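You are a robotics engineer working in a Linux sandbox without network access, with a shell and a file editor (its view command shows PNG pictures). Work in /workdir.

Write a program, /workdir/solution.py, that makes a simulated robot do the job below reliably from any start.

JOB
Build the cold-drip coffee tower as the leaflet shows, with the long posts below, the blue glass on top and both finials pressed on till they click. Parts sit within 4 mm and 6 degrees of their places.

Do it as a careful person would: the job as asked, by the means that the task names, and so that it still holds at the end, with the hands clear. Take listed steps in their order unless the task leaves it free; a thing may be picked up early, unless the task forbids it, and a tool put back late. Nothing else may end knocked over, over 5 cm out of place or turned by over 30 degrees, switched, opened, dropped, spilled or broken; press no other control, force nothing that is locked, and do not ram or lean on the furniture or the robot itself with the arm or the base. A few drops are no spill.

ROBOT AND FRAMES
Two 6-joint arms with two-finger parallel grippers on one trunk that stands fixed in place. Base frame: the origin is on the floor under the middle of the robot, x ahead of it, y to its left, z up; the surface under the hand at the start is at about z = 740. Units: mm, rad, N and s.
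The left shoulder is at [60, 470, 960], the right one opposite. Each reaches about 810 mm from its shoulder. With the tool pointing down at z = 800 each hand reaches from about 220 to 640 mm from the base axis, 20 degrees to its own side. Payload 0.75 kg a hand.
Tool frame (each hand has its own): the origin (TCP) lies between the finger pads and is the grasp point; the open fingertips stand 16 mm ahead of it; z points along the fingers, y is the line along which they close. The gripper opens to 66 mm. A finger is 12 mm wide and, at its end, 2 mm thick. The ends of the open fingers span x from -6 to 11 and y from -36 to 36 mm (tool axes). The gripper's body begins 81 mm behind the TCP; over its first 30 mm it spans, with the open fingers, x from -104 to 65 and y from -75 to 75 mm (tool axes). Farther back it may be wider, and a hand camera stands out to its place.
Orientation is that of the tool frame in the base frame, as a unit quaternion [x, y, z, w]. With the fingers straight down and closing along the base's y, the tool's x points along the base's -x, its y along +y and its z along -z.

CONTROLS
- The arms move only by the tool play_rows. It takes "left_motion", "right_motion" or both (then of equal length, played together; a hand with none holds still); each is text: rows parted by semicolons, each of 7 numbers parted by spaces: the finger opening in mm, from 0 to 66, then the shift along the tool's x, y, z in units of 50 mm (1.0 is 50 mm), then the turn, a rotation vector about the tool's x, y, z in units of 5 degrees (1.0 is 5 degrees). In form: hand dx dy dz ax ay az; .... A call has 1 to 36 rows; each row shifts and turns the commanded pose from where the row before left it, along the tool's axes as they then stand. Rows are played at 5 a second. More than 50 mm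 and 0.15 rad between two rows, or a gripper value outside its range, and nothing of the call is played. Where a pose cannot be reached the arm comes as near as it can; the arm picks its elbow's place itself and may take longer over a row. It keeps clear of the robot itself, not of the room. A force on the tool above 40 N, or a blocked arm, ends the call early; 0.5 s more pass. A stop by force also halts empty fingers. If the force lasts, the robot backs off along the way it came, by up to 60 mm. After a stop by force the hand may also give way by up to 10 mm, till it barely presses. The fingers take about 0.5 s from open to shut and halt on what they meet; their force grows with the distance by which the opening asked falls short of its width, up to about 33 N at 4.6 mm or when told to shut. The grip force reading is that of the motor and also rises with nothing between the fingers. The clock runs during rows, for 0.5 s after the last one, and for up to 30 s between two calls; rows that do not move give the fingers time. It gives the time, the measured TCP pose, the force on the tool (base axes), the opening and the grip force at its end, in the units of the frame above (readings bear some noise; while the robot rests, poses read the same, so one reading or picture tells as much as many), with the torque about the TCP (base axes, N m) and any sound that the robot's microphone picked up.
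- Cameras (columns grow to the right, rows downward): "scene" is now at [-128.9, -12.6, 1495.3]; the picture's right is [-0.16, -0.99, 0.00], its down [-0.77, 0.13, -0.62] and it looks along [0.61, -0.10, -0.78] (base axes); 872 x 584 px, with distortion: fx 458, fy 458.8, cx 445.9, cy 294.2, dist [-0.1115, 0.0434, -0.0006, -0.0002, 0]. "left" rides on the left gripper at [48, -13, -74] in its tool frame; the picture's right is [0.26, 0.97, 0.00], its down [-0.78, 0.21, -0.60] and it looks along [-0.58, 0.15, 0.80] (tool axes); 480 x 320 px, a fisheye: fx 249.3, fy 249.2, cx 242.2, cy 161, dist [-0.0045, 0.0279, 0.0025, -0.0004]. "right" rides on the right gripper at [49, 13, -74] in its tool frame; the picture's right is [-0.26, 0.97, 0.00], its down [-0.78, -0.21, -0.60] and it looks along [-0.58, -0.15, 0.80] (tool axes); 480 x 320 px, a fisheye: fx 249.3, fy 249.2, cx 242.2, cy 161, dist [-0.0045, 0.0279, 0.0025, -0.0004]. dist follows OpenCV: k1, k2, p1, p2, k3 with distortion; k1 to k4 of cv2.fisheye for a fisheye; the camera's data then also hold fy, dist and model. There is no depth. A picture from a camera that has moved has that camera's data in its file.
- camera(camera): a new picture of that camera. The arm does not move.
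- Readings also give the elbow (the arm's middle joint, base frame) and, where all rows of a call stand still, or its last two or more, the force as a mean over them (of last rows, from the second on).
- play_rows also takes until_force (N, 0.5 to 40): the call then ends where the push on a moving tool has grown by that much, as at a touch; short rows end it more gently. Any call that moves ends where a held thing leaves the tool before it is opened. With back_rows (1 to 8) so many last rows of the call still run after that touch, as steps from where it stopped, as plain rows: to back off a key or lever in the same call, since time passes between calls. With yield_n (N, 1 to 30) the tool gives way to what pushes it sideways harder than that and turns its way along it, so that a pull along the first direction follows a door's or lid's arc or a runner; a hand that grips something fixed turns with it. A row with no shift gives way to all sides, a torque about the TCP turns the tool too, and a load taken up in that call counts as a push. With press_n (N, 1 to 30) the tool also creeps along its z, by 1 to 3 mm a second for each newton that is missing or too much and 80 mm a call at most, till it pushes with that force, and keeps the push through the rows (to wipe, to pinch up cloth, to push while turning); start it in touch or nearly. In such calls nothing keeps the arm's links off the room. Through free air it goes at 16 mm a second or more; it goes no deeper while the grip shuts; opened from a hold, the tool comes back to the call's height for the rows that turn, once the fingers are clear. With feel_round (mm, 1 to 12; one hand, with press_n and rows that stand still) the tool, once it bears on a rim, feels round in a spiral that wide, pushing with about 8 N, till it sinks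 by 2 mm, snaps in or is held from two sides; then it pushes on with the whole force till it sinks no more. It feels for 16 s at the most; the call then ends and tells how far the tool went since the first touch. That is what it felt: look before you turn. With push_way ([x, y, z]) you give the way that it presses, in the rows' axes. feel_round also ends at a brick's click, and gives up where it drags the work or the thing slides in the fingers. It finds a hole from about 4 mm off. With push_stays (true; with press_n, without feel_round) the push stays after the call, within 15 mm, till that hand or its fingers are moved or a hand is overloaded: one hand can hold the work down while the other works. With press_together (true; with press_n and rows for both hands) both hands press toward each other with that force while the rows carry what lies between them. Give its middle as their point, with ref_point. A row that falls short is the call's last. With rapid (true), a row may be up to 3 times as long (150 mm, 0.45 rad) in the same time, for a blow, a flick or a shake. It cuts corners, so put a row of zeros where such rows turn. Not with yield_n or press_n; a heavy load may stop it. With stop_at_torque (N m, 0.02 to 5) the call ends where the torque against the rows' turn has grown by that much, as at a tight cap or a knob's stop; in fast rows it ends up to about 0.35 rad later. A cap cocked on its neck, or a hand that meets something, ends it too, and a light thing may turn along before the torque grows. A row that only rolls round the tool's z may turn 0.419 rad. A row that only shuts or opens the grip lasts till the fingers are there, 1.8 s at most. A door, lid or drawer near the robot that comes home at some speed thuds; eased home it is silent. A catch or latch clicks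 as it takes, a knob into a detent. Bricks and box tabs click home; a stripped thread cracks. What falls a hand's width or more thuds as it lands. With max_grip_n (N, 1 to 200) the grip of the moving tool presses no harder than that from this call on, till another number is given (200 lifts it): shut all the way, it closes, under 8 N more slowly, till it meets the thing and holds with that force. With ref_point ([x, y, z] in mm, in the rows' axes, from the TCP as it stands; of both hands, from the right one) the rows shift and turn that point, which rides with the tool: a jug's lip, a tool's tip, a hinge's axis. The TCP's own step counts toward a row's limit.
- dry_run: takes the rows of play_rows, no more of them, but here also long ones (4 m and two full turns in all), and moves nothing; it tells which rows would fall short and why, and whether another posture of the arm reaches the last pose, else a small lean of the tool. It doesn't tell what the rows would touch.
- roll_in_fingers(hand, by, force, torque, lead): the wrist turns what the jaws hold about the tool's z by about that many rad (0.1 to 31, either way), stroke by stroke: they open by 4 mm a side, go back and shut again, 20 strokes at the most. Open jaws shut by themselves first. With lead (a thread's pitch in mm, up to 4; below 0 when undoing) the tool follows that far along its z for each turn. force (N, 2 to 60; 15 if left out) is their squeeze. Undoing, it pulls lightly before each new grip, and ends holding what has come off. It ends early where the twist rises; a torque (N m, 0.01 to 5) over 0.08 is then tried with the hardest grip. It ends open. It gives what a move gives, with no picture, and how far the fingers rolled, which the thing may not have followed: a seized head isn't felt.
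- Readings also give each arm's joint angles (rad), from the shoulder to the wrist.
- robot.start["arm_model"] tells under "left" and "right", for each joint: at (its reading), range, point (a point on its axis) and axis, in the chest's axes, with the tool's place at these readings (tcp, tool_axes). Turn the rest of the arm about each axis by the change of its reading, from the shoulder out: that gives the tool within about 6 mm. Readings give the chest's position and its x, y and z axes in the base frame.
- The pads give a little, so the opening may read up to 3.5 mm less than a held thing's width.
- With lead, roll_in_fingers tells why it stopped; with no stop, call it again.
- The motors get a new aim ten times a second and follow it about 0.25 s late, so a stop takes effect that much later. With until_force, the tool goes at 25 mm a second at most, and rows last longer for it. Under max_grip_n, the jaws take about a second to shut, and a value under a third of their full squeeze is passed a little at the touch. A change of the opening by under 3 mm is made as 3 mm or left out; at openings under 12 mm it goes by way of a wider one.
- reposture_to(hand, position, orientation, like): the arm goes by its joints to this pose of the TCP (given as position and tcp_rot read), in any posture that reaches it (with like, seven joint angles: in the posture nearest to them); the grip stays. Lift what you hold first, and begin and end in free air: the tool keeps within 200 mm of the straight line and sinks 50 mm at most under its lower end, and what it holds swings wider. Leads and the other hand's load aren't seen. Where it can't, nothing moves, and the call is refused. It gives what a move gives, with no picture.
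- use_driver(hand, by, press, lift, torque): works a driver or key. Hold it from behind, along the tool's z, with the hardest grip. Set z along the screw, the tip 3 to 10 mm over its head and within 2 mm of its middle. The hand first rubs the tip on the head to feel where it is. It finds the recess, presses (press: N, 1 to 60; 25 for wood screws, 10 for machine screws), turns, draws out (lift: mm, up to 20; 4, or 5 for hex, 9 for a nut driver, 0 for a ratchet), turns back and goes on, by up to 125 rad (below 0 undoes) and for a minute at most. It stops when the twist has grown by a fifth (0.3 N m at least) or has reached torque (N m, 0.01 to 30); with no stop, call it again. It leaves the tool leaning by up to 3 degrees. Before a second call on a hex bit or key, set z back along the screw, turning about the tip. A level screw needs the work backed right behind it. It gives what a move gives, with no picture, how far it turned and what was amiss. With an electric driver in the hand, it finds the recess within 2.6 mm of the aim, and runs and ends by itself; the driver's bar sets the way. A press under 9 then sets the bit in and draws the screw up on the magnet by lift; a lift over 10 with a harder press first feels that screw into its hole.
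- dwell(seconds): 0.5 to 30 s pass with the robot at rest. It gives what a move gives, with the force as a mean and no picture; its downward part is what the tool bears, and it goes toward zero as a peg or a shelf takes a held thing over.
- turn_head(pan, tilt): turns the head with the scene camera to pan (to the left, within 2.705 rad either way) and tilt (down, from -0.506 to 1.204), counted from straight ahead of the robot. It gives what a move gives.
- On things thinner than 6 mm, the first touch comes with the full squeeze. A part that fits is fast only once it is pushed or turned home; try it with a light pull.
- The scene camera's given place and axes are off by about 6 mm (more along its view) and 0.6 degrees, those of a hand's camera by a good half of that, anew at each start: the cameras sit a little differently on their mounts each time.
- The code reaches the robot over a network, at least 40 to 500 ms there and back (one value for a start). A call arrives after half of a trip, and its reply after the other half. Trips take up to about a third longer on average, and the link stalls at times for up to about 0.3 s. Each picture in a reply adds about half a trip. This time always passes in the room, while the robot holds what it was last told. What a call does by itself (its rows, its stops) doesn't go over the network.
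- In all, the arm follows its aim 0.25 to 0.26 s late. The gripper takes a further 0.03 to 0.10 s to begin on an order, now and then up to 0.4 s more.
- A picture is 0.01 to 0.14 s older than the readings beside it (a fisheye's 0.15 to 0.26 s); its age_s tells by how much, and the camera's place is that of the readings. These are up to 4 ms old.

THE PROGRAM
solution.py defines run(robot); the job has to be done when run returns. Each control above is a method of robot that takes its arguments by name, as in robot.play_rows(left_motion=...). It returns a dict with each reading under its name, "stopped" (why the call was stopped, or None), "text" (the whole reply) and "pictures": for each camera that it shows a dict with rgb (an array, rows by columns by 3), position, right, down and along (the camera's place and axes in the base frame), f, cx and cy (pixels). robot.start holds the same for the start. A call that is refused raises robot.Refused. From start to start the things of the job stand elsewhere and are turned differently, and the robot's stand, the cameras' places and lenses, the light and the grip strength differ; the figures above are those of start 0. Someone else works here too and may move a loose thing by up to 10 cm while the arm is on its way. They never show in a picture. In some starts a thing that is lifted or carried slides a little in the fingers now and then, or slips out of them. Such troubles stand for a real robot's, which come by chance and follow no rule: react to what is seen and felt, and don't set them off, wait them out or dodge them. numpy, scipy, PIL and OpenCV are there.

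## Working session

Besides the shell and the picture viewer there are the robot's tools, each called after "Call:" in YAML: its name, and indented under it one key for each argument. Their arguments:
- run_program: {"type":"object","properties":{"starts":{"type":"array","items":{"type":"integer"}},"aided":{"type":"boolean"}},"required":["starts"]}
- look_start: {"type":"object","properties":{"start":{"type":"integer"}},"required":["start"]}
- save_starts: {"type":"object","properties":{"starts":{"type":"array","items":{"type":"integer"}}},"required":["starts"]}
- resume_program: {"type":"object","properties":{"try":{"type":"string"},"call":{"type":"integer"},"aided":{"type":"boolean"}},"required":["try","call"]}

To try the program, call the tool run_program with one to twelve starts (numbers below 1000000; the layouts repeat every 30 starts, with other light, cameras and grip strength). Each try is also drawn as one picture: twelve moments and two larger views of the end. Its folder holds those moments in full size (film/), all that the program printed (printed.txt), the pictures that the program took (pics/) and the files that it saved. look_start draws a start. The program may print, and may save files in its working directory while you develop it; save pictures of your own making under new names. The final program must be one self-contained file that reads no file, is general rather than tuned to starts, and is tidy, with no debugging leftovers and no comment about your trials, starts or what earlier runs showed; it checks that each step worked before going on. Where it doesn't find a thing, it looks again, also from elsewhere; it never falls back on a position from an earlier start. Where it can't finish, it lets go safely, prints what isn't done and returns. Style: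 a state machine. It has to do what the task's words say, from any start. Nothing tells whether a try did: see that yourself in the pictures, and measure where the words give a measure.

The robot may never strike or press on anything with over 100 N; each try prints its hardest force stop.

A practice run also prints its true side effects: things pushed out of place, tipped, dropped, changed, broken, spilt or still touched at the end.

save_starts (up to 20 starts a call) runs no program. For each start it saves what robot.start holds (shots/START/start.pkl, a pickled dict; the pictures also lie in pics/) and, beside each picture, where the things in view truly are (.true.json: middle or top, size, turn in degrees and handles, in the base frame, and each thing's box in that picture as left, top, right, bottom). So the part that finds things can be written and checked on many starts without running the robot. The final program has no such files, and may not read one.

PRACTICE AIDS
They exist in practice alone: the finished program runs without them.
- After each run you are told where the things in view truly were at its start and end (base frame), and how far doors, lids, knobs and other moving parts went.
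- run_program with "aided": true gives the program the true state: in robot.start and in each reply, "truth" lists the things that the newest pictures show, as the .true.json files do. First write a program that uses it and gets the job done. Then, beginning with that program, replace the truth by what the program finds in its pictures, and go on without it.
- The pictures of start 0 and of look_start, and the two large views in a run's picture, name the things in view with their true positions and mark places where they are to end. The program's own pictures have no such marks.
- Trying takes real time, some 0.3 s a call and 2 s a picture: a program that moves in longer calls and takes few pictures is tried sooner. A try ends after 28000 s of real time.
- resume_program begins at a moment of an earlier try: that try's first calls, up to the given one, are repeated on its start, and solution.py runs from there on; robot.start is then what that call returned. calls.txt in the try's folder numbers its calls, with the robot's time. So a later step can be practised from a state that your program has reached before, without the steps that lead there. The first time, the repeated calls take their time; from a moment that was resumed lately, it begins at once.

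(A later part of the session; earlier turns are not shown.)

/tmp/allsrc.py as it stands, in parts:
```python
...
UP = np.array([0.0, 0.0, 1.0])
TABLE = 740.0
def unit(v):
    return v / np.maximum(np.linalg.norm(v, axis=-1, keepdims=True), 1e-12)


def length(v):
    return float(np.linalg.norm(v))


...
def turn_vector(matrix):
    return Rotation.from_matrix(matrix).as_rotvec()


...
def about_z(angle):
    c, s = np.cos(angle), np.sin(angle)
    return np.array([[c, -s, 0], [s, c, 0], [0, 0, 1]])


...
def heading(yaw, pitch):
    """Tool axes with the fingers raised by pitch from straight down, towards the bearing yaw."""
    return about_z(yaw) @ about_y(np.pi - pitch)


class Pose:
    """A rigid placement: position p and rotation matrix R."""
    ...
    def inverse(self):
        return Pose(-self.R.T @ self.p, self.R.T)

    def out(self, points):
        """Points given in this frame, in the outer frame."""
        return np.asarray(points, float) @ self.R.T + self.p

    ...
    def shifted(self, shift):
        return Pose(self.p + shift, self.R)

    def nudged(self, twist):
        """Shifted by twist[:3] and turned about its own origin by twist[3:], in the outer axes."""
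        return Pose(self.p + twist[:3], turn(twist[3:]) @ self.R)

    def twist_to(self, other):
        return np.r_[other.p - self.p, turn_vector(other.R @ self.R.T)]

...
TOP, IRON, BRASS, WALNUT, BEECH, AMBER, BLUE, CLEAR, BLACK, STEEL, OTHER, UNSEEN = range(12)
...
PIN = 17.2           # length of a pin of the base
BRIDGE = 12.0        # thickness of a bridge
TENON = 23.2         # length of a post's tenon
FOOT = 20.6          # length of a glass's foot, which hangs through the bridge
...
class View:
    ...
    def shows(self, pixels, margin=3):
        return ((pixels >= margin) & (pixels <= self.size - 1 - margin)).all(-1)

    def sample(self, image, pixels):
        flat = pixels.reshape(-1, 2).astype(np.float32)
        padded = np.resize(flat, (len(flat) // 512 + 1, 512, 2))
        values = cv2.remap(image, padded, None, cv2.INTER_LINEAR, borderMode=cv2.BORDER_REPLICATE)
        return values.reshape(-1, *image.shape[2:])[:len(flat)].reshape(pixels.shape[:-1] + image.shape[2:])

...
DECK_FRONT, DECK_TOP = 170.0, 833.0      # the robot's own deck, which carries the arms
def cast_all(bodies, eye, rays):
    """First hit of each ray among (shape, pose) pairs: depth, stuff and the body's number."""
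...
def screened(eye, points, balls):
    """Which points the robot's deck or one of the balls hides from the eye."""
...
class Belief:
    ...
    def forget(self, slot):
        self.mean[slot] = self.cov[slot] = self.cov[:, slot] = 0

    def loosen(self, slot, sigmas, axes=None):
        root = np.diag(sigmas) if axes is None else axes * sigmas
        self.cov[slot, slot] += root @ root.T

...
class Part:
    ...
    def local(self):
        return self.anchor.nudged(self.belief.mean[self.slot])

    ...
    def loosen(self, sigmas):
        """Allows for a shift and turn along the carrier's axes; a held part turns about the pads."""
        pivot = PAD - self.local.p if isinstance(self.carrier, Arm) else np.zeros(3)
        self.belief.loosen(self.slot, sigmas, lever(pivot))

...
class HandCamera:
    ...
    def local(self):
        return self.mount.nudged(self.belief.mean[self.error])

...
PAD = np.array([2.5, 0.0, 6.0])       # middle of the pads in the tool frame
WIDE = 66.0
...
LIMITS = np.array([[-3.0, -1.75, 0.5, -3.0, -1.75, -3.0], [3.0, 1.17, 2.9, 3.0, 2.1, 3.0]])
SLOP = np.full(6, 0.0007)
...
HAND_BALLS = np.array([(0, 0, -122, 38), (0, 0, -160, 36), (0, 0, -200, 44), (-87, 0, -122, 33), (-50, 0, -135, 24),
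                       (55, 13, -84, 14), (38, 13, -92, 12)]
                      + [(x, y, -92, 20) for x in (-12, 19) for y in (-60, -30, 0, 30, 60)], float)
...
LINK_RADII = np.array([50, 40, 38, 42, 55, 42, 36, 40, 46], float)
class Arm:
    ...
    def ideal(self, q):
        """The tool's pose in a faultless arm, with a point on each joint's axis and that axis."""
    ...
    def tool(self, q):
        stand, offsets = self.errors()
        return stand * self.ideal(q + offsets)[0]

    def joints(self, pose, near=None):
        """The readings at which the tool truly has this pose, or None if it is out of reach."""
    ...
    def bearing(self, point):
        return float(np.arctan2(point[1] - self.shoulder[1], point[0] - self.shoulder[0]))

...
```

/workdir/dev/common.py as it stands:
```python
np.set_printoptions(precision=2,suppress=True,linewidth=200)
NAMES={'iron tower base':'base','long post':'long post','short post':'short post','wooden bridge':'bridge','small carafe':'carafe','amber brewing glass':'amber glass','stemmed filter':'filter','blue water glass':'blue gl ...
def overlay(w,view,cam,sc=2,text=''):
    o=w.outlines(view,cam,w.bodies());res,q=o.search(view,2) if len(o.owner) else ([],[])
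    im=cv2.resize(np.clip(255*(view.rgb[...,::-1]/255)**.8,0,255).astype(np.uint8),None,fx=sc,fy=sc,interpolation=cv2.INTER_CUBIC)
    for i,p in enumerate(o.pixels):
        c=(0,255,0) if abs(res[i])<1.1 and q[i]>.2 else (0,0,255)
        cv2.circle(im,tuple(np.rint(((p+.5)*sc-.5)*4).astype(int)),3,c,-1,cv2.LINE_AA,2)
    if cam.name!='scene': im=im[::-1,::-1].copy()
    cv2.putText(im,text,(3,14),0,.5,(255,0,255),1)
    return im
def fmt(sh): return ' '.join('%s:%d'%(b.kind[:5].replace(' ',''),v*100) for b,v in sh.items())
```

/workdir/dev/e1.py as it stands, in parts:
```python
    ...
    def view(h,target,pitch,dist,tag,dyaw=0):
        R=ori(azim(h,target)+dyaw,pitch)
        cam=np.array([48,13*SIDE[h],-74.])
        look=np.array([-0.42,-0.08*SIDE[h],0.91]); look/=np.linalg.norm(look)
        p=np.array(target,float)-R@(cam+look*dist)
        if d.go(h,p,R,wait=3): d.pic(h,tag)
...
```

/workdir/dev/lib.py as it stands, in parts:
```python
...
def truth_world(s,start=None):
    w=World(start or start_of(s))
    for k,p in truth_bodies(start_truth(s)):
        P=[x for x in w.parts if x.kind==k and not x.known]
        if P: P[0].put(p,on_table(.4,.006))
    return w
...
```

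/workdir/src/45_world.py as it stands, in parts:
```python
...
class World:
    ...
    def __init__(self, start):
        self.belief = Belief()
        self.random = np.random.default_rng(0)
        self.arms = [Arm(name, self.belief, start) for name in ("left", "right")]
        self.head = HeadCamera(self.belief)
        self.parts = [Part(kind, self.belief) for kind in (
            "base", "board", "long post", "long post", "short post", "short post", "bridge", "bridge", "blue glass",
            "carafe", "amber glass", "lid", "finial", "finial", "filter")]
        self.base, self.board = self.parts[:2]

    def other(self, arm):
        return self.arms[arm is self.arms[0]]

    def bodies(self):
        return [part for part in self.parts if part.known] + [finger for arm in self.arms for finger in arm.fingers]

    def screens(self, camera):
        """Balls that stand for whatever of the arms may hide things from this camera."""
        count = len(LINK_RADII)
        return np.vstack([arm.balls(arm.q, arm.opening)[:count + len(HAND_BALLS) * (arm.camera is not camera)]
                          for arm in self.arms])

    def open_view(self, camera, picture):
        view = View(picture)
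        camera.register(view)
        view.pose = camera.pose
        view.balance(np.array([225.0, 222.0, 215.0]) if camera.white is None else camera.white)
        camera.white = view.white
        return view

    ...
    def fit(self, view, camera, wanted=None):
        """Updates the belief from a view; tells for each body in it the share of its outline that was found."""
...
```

View /workdir/pics/a.png

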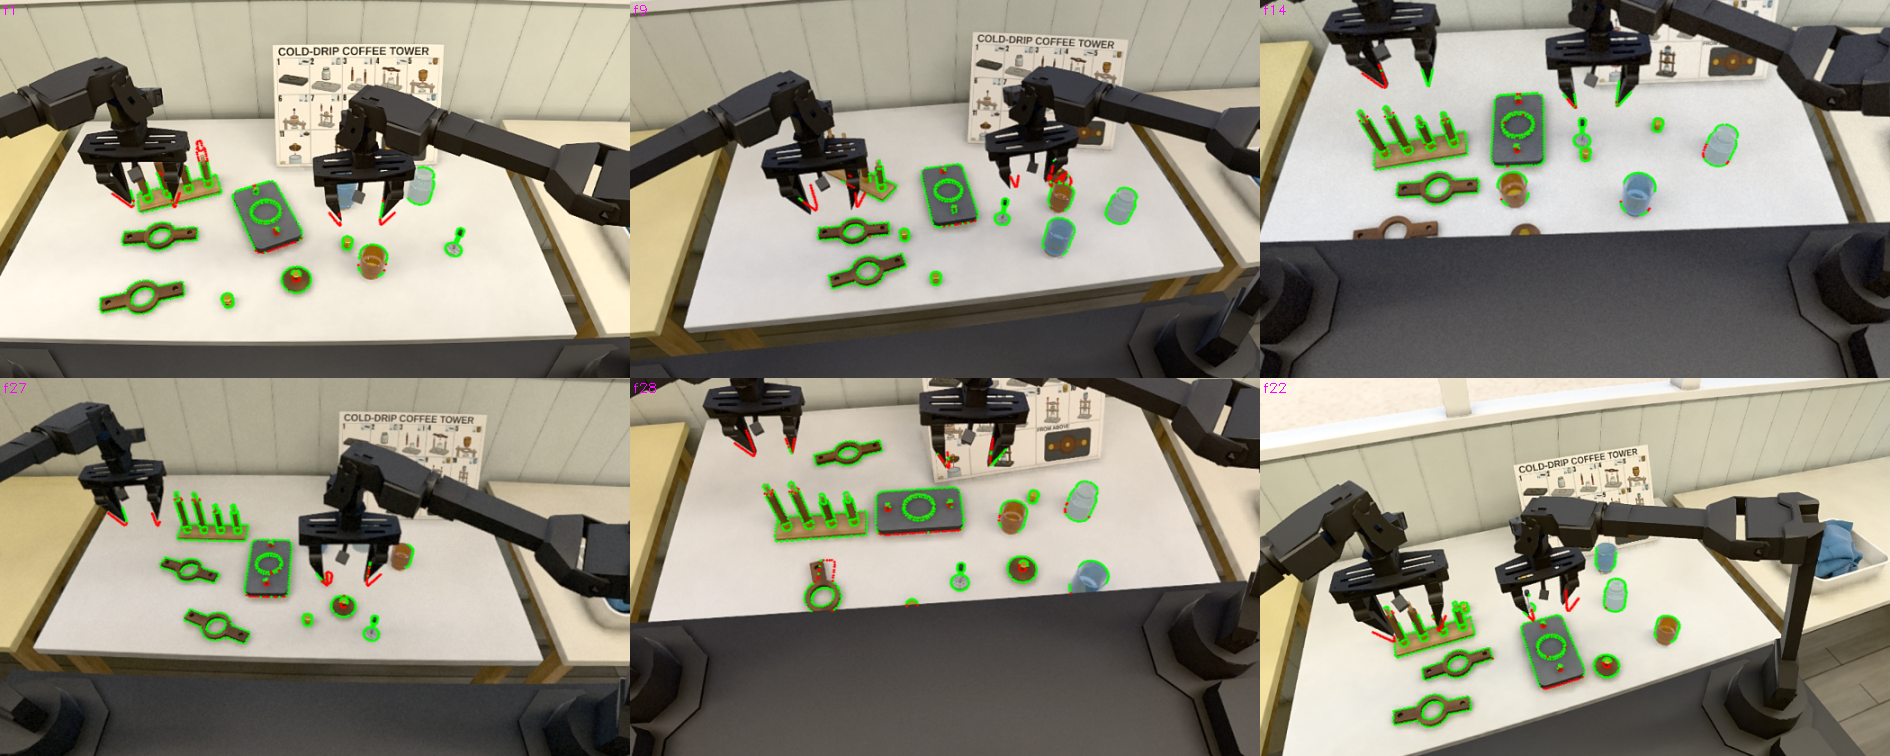

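```bash
cd /workdir; cat > src/50_plan.py <<'E'

# ---------------------------------------------------------------- planning

DEGREE = np.pi / 180
SIGHT = unit(np.array([-0.40, -0.08, 0.91]))      # where the right hand's camera sees past the open fingers


class Style:
    """How a kind of part is handled.

    height and width tell where the pads take it, opening how wide they come; entry is how far above
    its seat it may first touch, and play how far to the side it may then be off.
    """

    def __init__(self, height, width, opening, entry, play, pitch=20, slant=0):
        self.height, self.width, self.opening, self.entry, self.play = height, width, opening, entry, play
        self.pitch, self.slant = pitch * DEGREE, slant * DEGREE


STYLES = {
    "carafe": Style(40, 57, WIDE, 7, 1.5, pitch=30, slant=50),
    "long post": Style(88, 19, 36, PIN, 0.9, pitch=30),
    "short post": Style(56, 19, 36, TENON - BRIDGE, 0.9, pitch=30),
    "bridge": Style(12.5, 28, 44, TENON, 0.9, pitch=15),
    "amber glass": Style(46, 55, WIDE, FOOT, 1.2, pitch=30, slant=50),
    "blue glass": Style(60, 58, WIDE, FOOT, 1.2, pitch=30, slant=50),
    "filter": Style(62, 13, 32, 56, 1.5),
    "finial": Style(18, 21, 40, TENON - BRIDGE, 0.8),
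    "lid": Style(26, 17, 36, 8, 1.0),
}


class Hold:
    """A way to hold a part: the tool's pose in the part's frame, and how much it is to be avoided."""

    def __init__(self, style, point, yaw, pitch, width=None, cost=0.0):
        axes = heading(yaw, pitch)
        self.tool = Pose(np.asarray(point) - axes @ PAD, axes)
        self.width = width or style.width
        self.opening = min(WIDE, style.opening - style.width + self.width)
        self.cost = cost + ((pitch - style.pitch) / 0.55) ** 2
        self.back = -heading(yaw, max(pitch, style.slant))[:, 2]


def holds_of(kind):
    style = STYLES[kind]
    if kind != "bridge":
        return [Hold(style, (0, 0, style.height), 0, pitch) for pitch in np.arange(0, 81, 10) * DEGREE]
    holds = []
    for pitch in np.arange(0, 46, 15) * DEGREE:
        for flip in (0, np.pi):
            holds.append(Hold(style, (50, 0, style.height), flip, pitch))
            for angle in np.array([50, 90, 130]) * DEGREE:
                point = 29.7 * np.cos(angle), 29.7 * np.sin(angle), style.height
                holds.append(Hold(style, point, angle + flip + np.pi / 2, pitch, 11.8, 1.5 + 3 * pitch))
    return holds


def spins_of(kind):
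    """The turns about its own axis that leave a part looking the same."""
    return [Pose(R=about_z(a)) for a in np.arange(0, 360, 180 if kind == "bridge" else 12) * DEGREE]


def strain(q):
    """How awkward a posture is: wrist rolled far, elbow nearly straight or wrist nearly straight."""
    return ((q[3] / 1.1) ** 2 + (q[5] / 1.7) ** 2 + (max(0, 1.0 - q[2]) / 0.3) ** 2
            + (max(0, 0.45 - abs(q[4])) / 0.2) ** 2 + 0.5 * (q[4] < 0))


class Room:
    """The free space around one arm as things stand."""

    def __init__(self, world, arm, touched=(), other=None):
        """touched: parts that the fingers may touch; other: balls of the other arm, if not where it is now."""
        self.arm = arm
        skins = {part: part.pose.out(part.shape.skin) for part in world.parts if part.known and part is not arm.held}
        self.things = cKDTree(np.vstack([world.backdrop, *skins.values()]))
        self.untouched = cKDTree(np.vstack([world.backdrop] + [s for part, s in skins.items() if part not in touched]))
        partner = world.other(arm)
        self.other = partner.balls(partner.q, partner.opening) if other is None else other
        self.floor = world.floor
        self.load = np.zeros((0, 3))
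        if arm.held:
            skin = arm.held.shape.skin
            self.load = arm.held.local.out(skin[::1 + len(skin) // 60])

    def clearance(self, q, opening, loaded=False):
        """By how much the nearest piece of the arm, and of its load if asked, is farther from harm than it must be."""
        balls = self.arm.balls(q, opening)
        links, hand = len(LINK_RADII), len(LINK_RADII) + len(HAND_BALLS)
        if loaded and len(self.load):
            balls = np.vstack([balls, np.c_[self.arm.tool(q).out(self.load), np.full(len(self.load), 3)]])
        centres, radii = balls[:, :3], balls[:, 3]
        x, y, z = centres.T
        gaps = np.r_[self.things.query(centres[:hand], distance_upper_bound=130)[0] - 8,
                     self.untouched.query(centres[hand:], distance_upper_bound=100)[0] - 2]
        ground = np.where(y > 570, TABLE + 180, np.where(y < -670, TABLE + 100, self.floor))
        gaps = np.minimum(gaps, z - ground - 6 * (np.arange(len(z)) < hand))
        gaps = np.minimum(gaps, np.hypot(np.maximum(x - DECK_FRONT, 0), np.maximum(z - DECK_TOP, 0)) - 10)
        column = np.hypot(np.hypot(x - 60, np.abs(y) - 470), np.maximum(z - 950, 0)) - 85
        gaps[links:] = np.minimum(gaps, column)[links:]
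        for others, first in ((self.other, 0), (balls[:3], links)):
            apart = np.linalg.norm(centres[first:, None] - others[:, :3], axis=2) - others[:, 3]
            gaps[first:] = np.minimum(gaps[first:], apart.min(1, initial=999) - 15)
        return float((gaps - radii).min())

    def free(self, a, b, opening, margin):
        """Whether the joints can go evenly from a to b; the margin may be as small as it is at either end."""
        count = 2 + int(np.abs(b - a) @ (600, 600, 450, 200, 220, 100) / 25)
        ends = [self.clearance(q, opening, True) for q in (a, b)]
        for t in sorted(np.linspace(0, 1, count)[1:-1], key=lambda t: abs(t - 0.5)):
            need = min(margin, ends[0] + 10 * t * count - 8, ends[1] + 10 * (1 - t) * count - 8)
            if self.clearance(a + t * (b - a), opening, True) < need:
                return False
        return True

    def raised(self, q, rise):
        """The posture with the hand higher, and drawn in as far as the reach demands."""
        pose = self.arm.tool(q)
        inward = unit((self.arm.shoulder - pose.p) * (1, 1, 0))
        for draw in (0, 0.3, 0.6, 1):
            result = self.arm.joints(pose.shifted(rise * (UP + draw * inward)), q)
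            if result is not None and result[2] > min(q[2], 0.7):
                return result
        return q

    def route(self, goal, opening, random, margin=18):
        """Postures by which to reach the goal, or None."""
        start = self.arm.q
        rises = sorted(((a, b) for a in (0, 50, 110, 190) for b in (0, 50, 110, 190)), key=sum)
        ways = [[start, self.raised(start, a), self.raised(goal, b), goal] for a, b in rises]
        for _ in range(60):
            way = ways[random.integers(len(rises))]
            via = (way[1] + way[2]) / 2 + random.normal(size=6) * (0.3, 0.3, 0.3, 0.2, 0.2, 0.2) + (0, -0.3, 0.1, 0, 0, 0)
            ways.append(way[:2] + [np.clip(via, *LIMITS)] + way[2:])
        for way in ways:
            least = min(margin, *(self.clearance(q, opening, True) - 1 for q in (start, goal)))
            if (all(self.clearance(q, opening, True) >= least for q in way[1:-1])
                    and all(self.free(a, b, opening, margin) for a, b in zip(way[::-1], way[-2::-1]))):
                return way[1:]
        return None

    def stance(self, pose, kind, tool, opening, offsets):
        """The best turn of a part about its axis for the tool to be at it, and shifted by each offset from there.

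        tool is the tool's pose in the part's frame; offsets gives, for the part's turned pose, shifts in the base frame.
        Returns (cost, the part's turned pose), or None.
        """
        options = []
        for spin in spins_of(kind):
            turned = pose * spin
            q = self.arm.joints(turned * tool)
            if q is not None and abs(q[3]) < 1.45:
                options.append((strain(q), turned, q))
        best = None
        for cost, turned, q in sorted(options, key=lambda option: option[0]):
            if best and cost > best[0]:
                break
            postures = [q] + [self.arm.joints((turned * tool).shifted(shift), q) for shift in offsets(turned)]
            if any(p is None or p[4] * q[4] < 0 or abs(p[4]) < 0.15 or abs(p[3]) > 1.55 for p in postures):
                continue
            gaps = [self.clearance(p, opening) for p in postures]
            cost = max(map(strain, postures)) + (max(0, 20 - min(gaps[1:])) / 14) ** 2
            if min(gaps) > -0.5 and (not best or cost < best[0]):
                best = cost, turned
        return best


class Planner:
    """Chooses arms, holds, resting places and viewpoints."""

    def __init__(self, world):
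        self.world = world

    def room(self, arm, touched=()):
        """The room of an arm, supposing that the other one makes way."""
        return Room(self.world, arm, touched, np.zeros((0, 4)))

    def taking(self, room, part, hold):
        rise = 25 + 15 * (part.carrier is not None)
        return room.stance(part.pose, part.kind, hold.tool, hold.opening,
                           lambda turned: (55 * turned.R @ hold.back, 25 * turned.R @ hold.back, rise * UP))

    def setting(self, room, kind, tool, opening, seat):
        rise = STYLES[kind].entry
        return room.stance(seat, kind, tool, opening, lambda turned: ((rise + 22) * UP, rise * UP))

    def transfer(self, part, seat):
        """The cheapest way to bring a part to a seat: (cost, arm, hold, where to set it down), or None.

        Where no hold suits both ends, the part is first set down on the table, to be taken anew.
        """
        holds, takings, settings = holds_of(part.kind), {}, {}
        rooms = {arm: self.room(arm, [part]) for arm in self.world.arms}
        for arm, room in rooms.items():
            for hold in holds:
                for found, table in ((self.taking(room, part, hold), takings),
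                                     (self.setting(room, part.kind, hold.tool, hold.opening, seat), settings)):
                    if found:
                        table[arm, hold] = found[0] + hold.cost / 2
        plans = [(takings[key] + settings[key], *key, seat) for key in takings if key in settings]
        if takings and settings and min((plan[0] for plan in plans), default=99) > RELAY + min(settings.values()):
            first, second = (sorted(table, key=table.get)[:4] for table in (takings, settings))
            for spot in self.resting_places(part, first[0][0], second[0][0]):
                ends = [min(((table[arm, hold] + hold.cost / 2 + found[0], arm, hold) for arm, hold in keys
                             if (found := self.setting(rooms[arm], part.kind, hold.tool, hold.opening, spot))),
                            key=lambda end: end[0], default=None)
                        for keys, table in ((first, takings), (second, settings))]
                if all(ends):
                    plans.append((RELAY + 0.5 * ends[0][0] + 0.8 * ends[1][0], *ends[0][1:], spot))
        return min(plans, key=lambda plan: plan[0], default=None)

    def resting_places(self, part, giver, taker):
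        """A few free places on the table that suit both arms."""
        world = self.world
        others = cKDTree(np.vstack([world.backdrop] + [other.pose.out(other.shape.skin) for other in world.parts
                                                       if other.known and other is not part])[:, :2])
        footprint = part.shape.skin[:: 1 + len(part.shape.skin) // 40] * (1, 1, 0)
        places = []
        for yaw in np.arange(0, 180, 45 if part.kind == "bridge" else 180) * DEGREE:
            points = world.bare_table[:, None] + footprint @ about_z(yaw).T
            gaps = others.query(points[..., :2])[0].min(1)
            overhang = cKDTree(world.bare_table).query(points)[0].max(1)
            costs = (np.maximum(0, 85 - gaps) / 25) ** 2 + 99 * ((gaps < 28) | (overhang > 25))
            for arm in (giver, taker):
                costs += ((np.linalg.norm((world.bare_table - arm.shoulder)[:, :2], axis=1) - 500) / 120) ** 2
            for _ in range(2 if part.kind == "bridge" else 5):
                best = costs.argmin()
                if costs[best] < 99:
                    places.append(Pose(world.bare_table[best], about_z(yaw)))
                costs[np.linalg.norm(world.bare_table - world.bare_table[best], axis=1) < 60] = 99
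        return places

    def viewpoints(self, room, points, distance, pitch, across=None, margin=20):
        """Postures from which the arm's camera sees the points, the best first; across is another line of sight."""
        arm, middle, options = room.arm, np.mean(points, 0), []
        for swing in np.arange(-75, 76, 15) * DEGREE:
            for lean in np.arange(-20, 61, 10) * DEGREE:
                axes = heading(arm.bearing(middle) + swing, lean)
                sight = axes @ (SIGHT * (1, arm.side, 1))
                for far in distance * np.array([1, 1.25, 1.55, 2]):
                    q = arm.joints(Pose(middle - far * sight - axes @ arm.camera.mount.p, axes))
                    if q is not None and abs(q[3]) < 1.45:
                        cost = 0.4 * strain(q) + ((lean - pitch) / 0.35) ** 2 + 3 * (far / distance - 1)
                        if across is not None:
                            cost += 4 * (unit(sight[:2]) @ unit(across[:2])) ** 2
                        options.append((cost, q, middle - far * sight))
        found = []
        things = [(part.shape, part.pose) for part in self.world.parts if part.known and not part.carrier in self.world.arms]
        for cost, q, eye in sorted(options, key=lambda option: option[0]):
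            if len(found) >= 5 and cost > min(c for c, _ in found) or len(found) > 40:
                break
            if room.clearance(q, WIDE) > margin:
                far = np.linalg.norm(points - eye, axis=1)
                hidden = screened(eye, points, room.other) | (cast_all(things, eye, unit(points - eye))[0] < far - 25)
                found.append((cost + 10 * hidden.mean(), q))
        return [q for _, q in sorted(found, key=lambda option: option[0])]


RELAY = 5.0      # what an extra stop on the table counts for, in units of strain
E
cat > src/55_drive.py <<'E'

# ---------------------------------------------------------------- moving

class Trouble(Exception):
    """A step went otherwise than planned."""


class Servo:
    """Plays joint paths of one arm, leading each joint by the friction that holds it back."""

    def __init__(self, robot, world, arm):
        self.robot, self.world, self.arm = robot, world, arm
        self.aim = arm.read_pose
        self.grip = min(WIDE, arm.opening)
        self.way = np.zeros(6)
        self.lead = np.array([[-0.002, -0.021, -0.007, -0.003, -0.005, -0.003], [0.002, 0.006, 0.007, 0.003, 0.005, 0.003]])
        self.reply = {}

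    def send(self, poses, **options):
        """Plays commanded poses; tells why they were cut short, if they were."""
        for first in range(0, len(poses), 36):
            rows = []
            for pose in poses[first:first + 36]:
                step = self.aim.inverse() * pose
                rows.append(" ".join(f"{v:.4f}" for v in (self.grip, *step.p / 50, *turn_vector(step.R) / (5 * DEGREE))))
                self.aim = pose
            self.reply = self.robot.play_rows(**{self.arm.name + "_motion": ";".join(rows)}, **options)
            self.world.read(self.reply, self.arm)
            halt = self.reply.get("stopped") or next((key for key in self.reply if "out of reach" in key), None)
            if halt or options.keys() & {"press_n", "yield_n"}:
                self.aim, self.way = self.arm.read_pose, np.zeros(6)
            if halt:
                return halt
        return None

    def follow(self, postures, stride=40.0, learn=True, still=1, **options):
        """Goes through the postures at up to stride millimetres a row, easing in and out."""
        path = [self.arm.q]
        for q in postures:
            path.extend(np.linspace(path[-1], q, 2 + int(np.abs(q - path[-1]).max() / 0.03))[1:])
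        path = np.array(path)
        tools = [self.arm.ideal(q)[0] for q in path]
        steps = np.abs([a.twist_to(b) for a, b in zip(tools, tools[1:])])
        rows = np.r_[0, np.cumsum(np.max([np.linalg.norm(steps[:, :3], axis=1) / stride,
                                          np.linalg.norm(steps[:, 3:], axis=1) / 0.11,
                                          np.abs(np.diff(path, axis=0)).max(1) / 0.2], 0) + 1e-9)]
        pace = np.ones(int(rows[-1] + 1.9) + (rows[-1] > 4))
        pace[[0, -1]] = 0.5
        poses, last = [], path[0]
        for mark in np.cumsum(pace) / pace.sum() * rows[-1]:
            q = np.array([np.interp(mark, rows, joint) for joint in path.T])
            self.way = np.clip(self.way + (q - last) / 0.0008, -1, 1)
            share = (1 + self.way) / 2
            poses.append(self.arm.ideal(q + (1 - share) * self.lead[0] + share * self.lead[1])[0])
            last = q
        halt = self.send(within_limits(self.aim, poses) + poses[-1:] * still, **options)
        if learn and not halt and abs(last[4]) > 0.2:
            miss = np.clip(last - self.arm.q, -0.012, 0.012)
            self.lead += miss * (0.2 + 0.35 * np.array([1 - share, share]))
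        return halt

    def line(self, *targets, **options):
        """Takes the tool along straight lines through the target poses."""
        postures, pose = [self.arm.q], self.arm.pose
        for target in targets:
            twist = pose.twist_to(target)
            for t in np.linspace(0, 1, 2 + int(length(twist[:3]) / 8 + length(twist[3:]) / 0.05))[1:]:
                postures.append(self.arm.joints(pose.nudged(t * twist), postures[-1]))
                if postures[-1] is None:
                    raise Trouble(f"the {self.arm.name} arm cannot reach along its way")
            pose = target
        return self.follow(postures[1:], **options)

    def fingers(self, opening, **options):
        self.grip = opening
        return self.send([self.aim] * 2, **options)


def within_limits(start, poses):
    """The poses with others put between them where one row could not bridge the gap."""
    result = []
    for pose in poses:
        twist = start.twist_to(pose)
        count = 1 + int(max(length(twist[:3]) / 49, length(twist[3:]) / 0.147))
        result += [start.nudged(twist * k / count) for k in range(1, count)] + [pose]
        start = pose
    return result
E
python3 - <<'E'
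s=open('/workdir/src/45_world.py').read()
s=s.replace('''        self.base, self.board = self.parts[:2]
''','''        self.base, self.board = self.parts[:2]
        self.floor = TABLE + 170                  # until the parts are known, keep above them all
        self.backdrop = np.array([[2000.0, 0, 0]])
        self.bare_table = None

    def read(self, reply, moved):
        for arm in self.arms:
            arm.read(reply)
        self.belief.forget(moved.slop)
        self.belief.loosen(moved.slop, SLOP)
        self.belief.loosen(moved.offsets, 0.2 * SLOP)
''')
s+='''
    def map_table(self, view):
        """Finds from the head's view where the table is bare, and where the leaflet and the wall begin."""
        grid = np.stack(np.meshgrid(np.arange(180, 1000, 5.0), np.arange(-750, 600, 5.0), [TABLE]), -1)[:, :, 0]
        points, eye = grid.reshape(-1, 3), view.pose.p
        pixels = view.pixels(points)
        parts = [(part.shape, part.pose) for part in self.parts if part.known]
        covered = np.isfinite(cast_all(parts, eye, unit(points - eye))[0]) | screened(eye, points, self.screens(self.head))
        covered, white, shown = (a.reshape(grid.shape[:2]).astype(np.uint8) for a in (
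            covered, view.sample(view.odds[..., TOP] + view.odds[..., STEEL], pixels) > 0.5, view.shows(pixels)))
        covered = cv2.dilate(covered, np.ones((5, 5)))
        strange = cv2.morphologyEx((1 - white) & (1 - covered) & shown, cv2.MORPH_CLOSE, np.ones((13, 13)))
        strange = cv2.morphologyEx(strange, cv2.MORPH_OPEN, np.ones((15, 15)))
        foot = grid[(strange > cv2.erode(strange, np.ones((3, 3)))) & (grid[..., 0] > 480) & (grid[..., 1] > -640)
                    & (grid[..., 1] < 300)][::2]
        self.backdrop = np.vstack([self.backdrop] + [foot + (0.25 * z - 10, 0, z) for z in range(0, 280, 12)])
        bare = cv2.erode((white | covered) & shown & (1 - strange), np.ones((7, 7)), borderValue=0) > 0
        self.bare_table = grid[::2, ::2][(bare & (grid[..., 0] > 255) & (grid[..., 0] < 640))[::2, ::2]]
        self.floor = TABLE
'''
open('/workdir/src/45_world.py','w').write(s)
E
cat > dev/t5.py <<'E'
from lib import *
ims=[]
for s in (0,3,8,21):
    L=pickle.load(open(f'../runs/010_start{s}/log.pkl','rb'));w=truth_world(s,L['start'])
    l=[l for l in L['log'] if l['kind']=='pic'][0]
    for a in w.arms:a.read(l['r'])
    v=w.open_view(w.head,l['pic']);w.fit(v,w.head);w.map_table(v);im=overlay(w,v,w.head,1)
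    for p in v.pixels(w.backdrop[1:]): cv2.circle(im,tuple(p.astype(int)),0,(255,0,0),-1)
    for p in v.pixels(w.bare_table): cv2.circle(im,tuple(p.astype(int)),0,(255,0,255),-1)
    ims.append(im[:480]);print(len(w.backdrop),w.backdrop[:,0].min(),[t['centre'] for t in l['truth'] if 'leaf' in t['name']])
grid(ims,2)
E
cd dev; export OMP_NUM_THREADS=1 OPENBLAS_NUM_THREADS=1; python3 t5.py
```

```text
3793 700.0 []
2209 725.0 []
5665 665.0 []
3505 680.0 []
```

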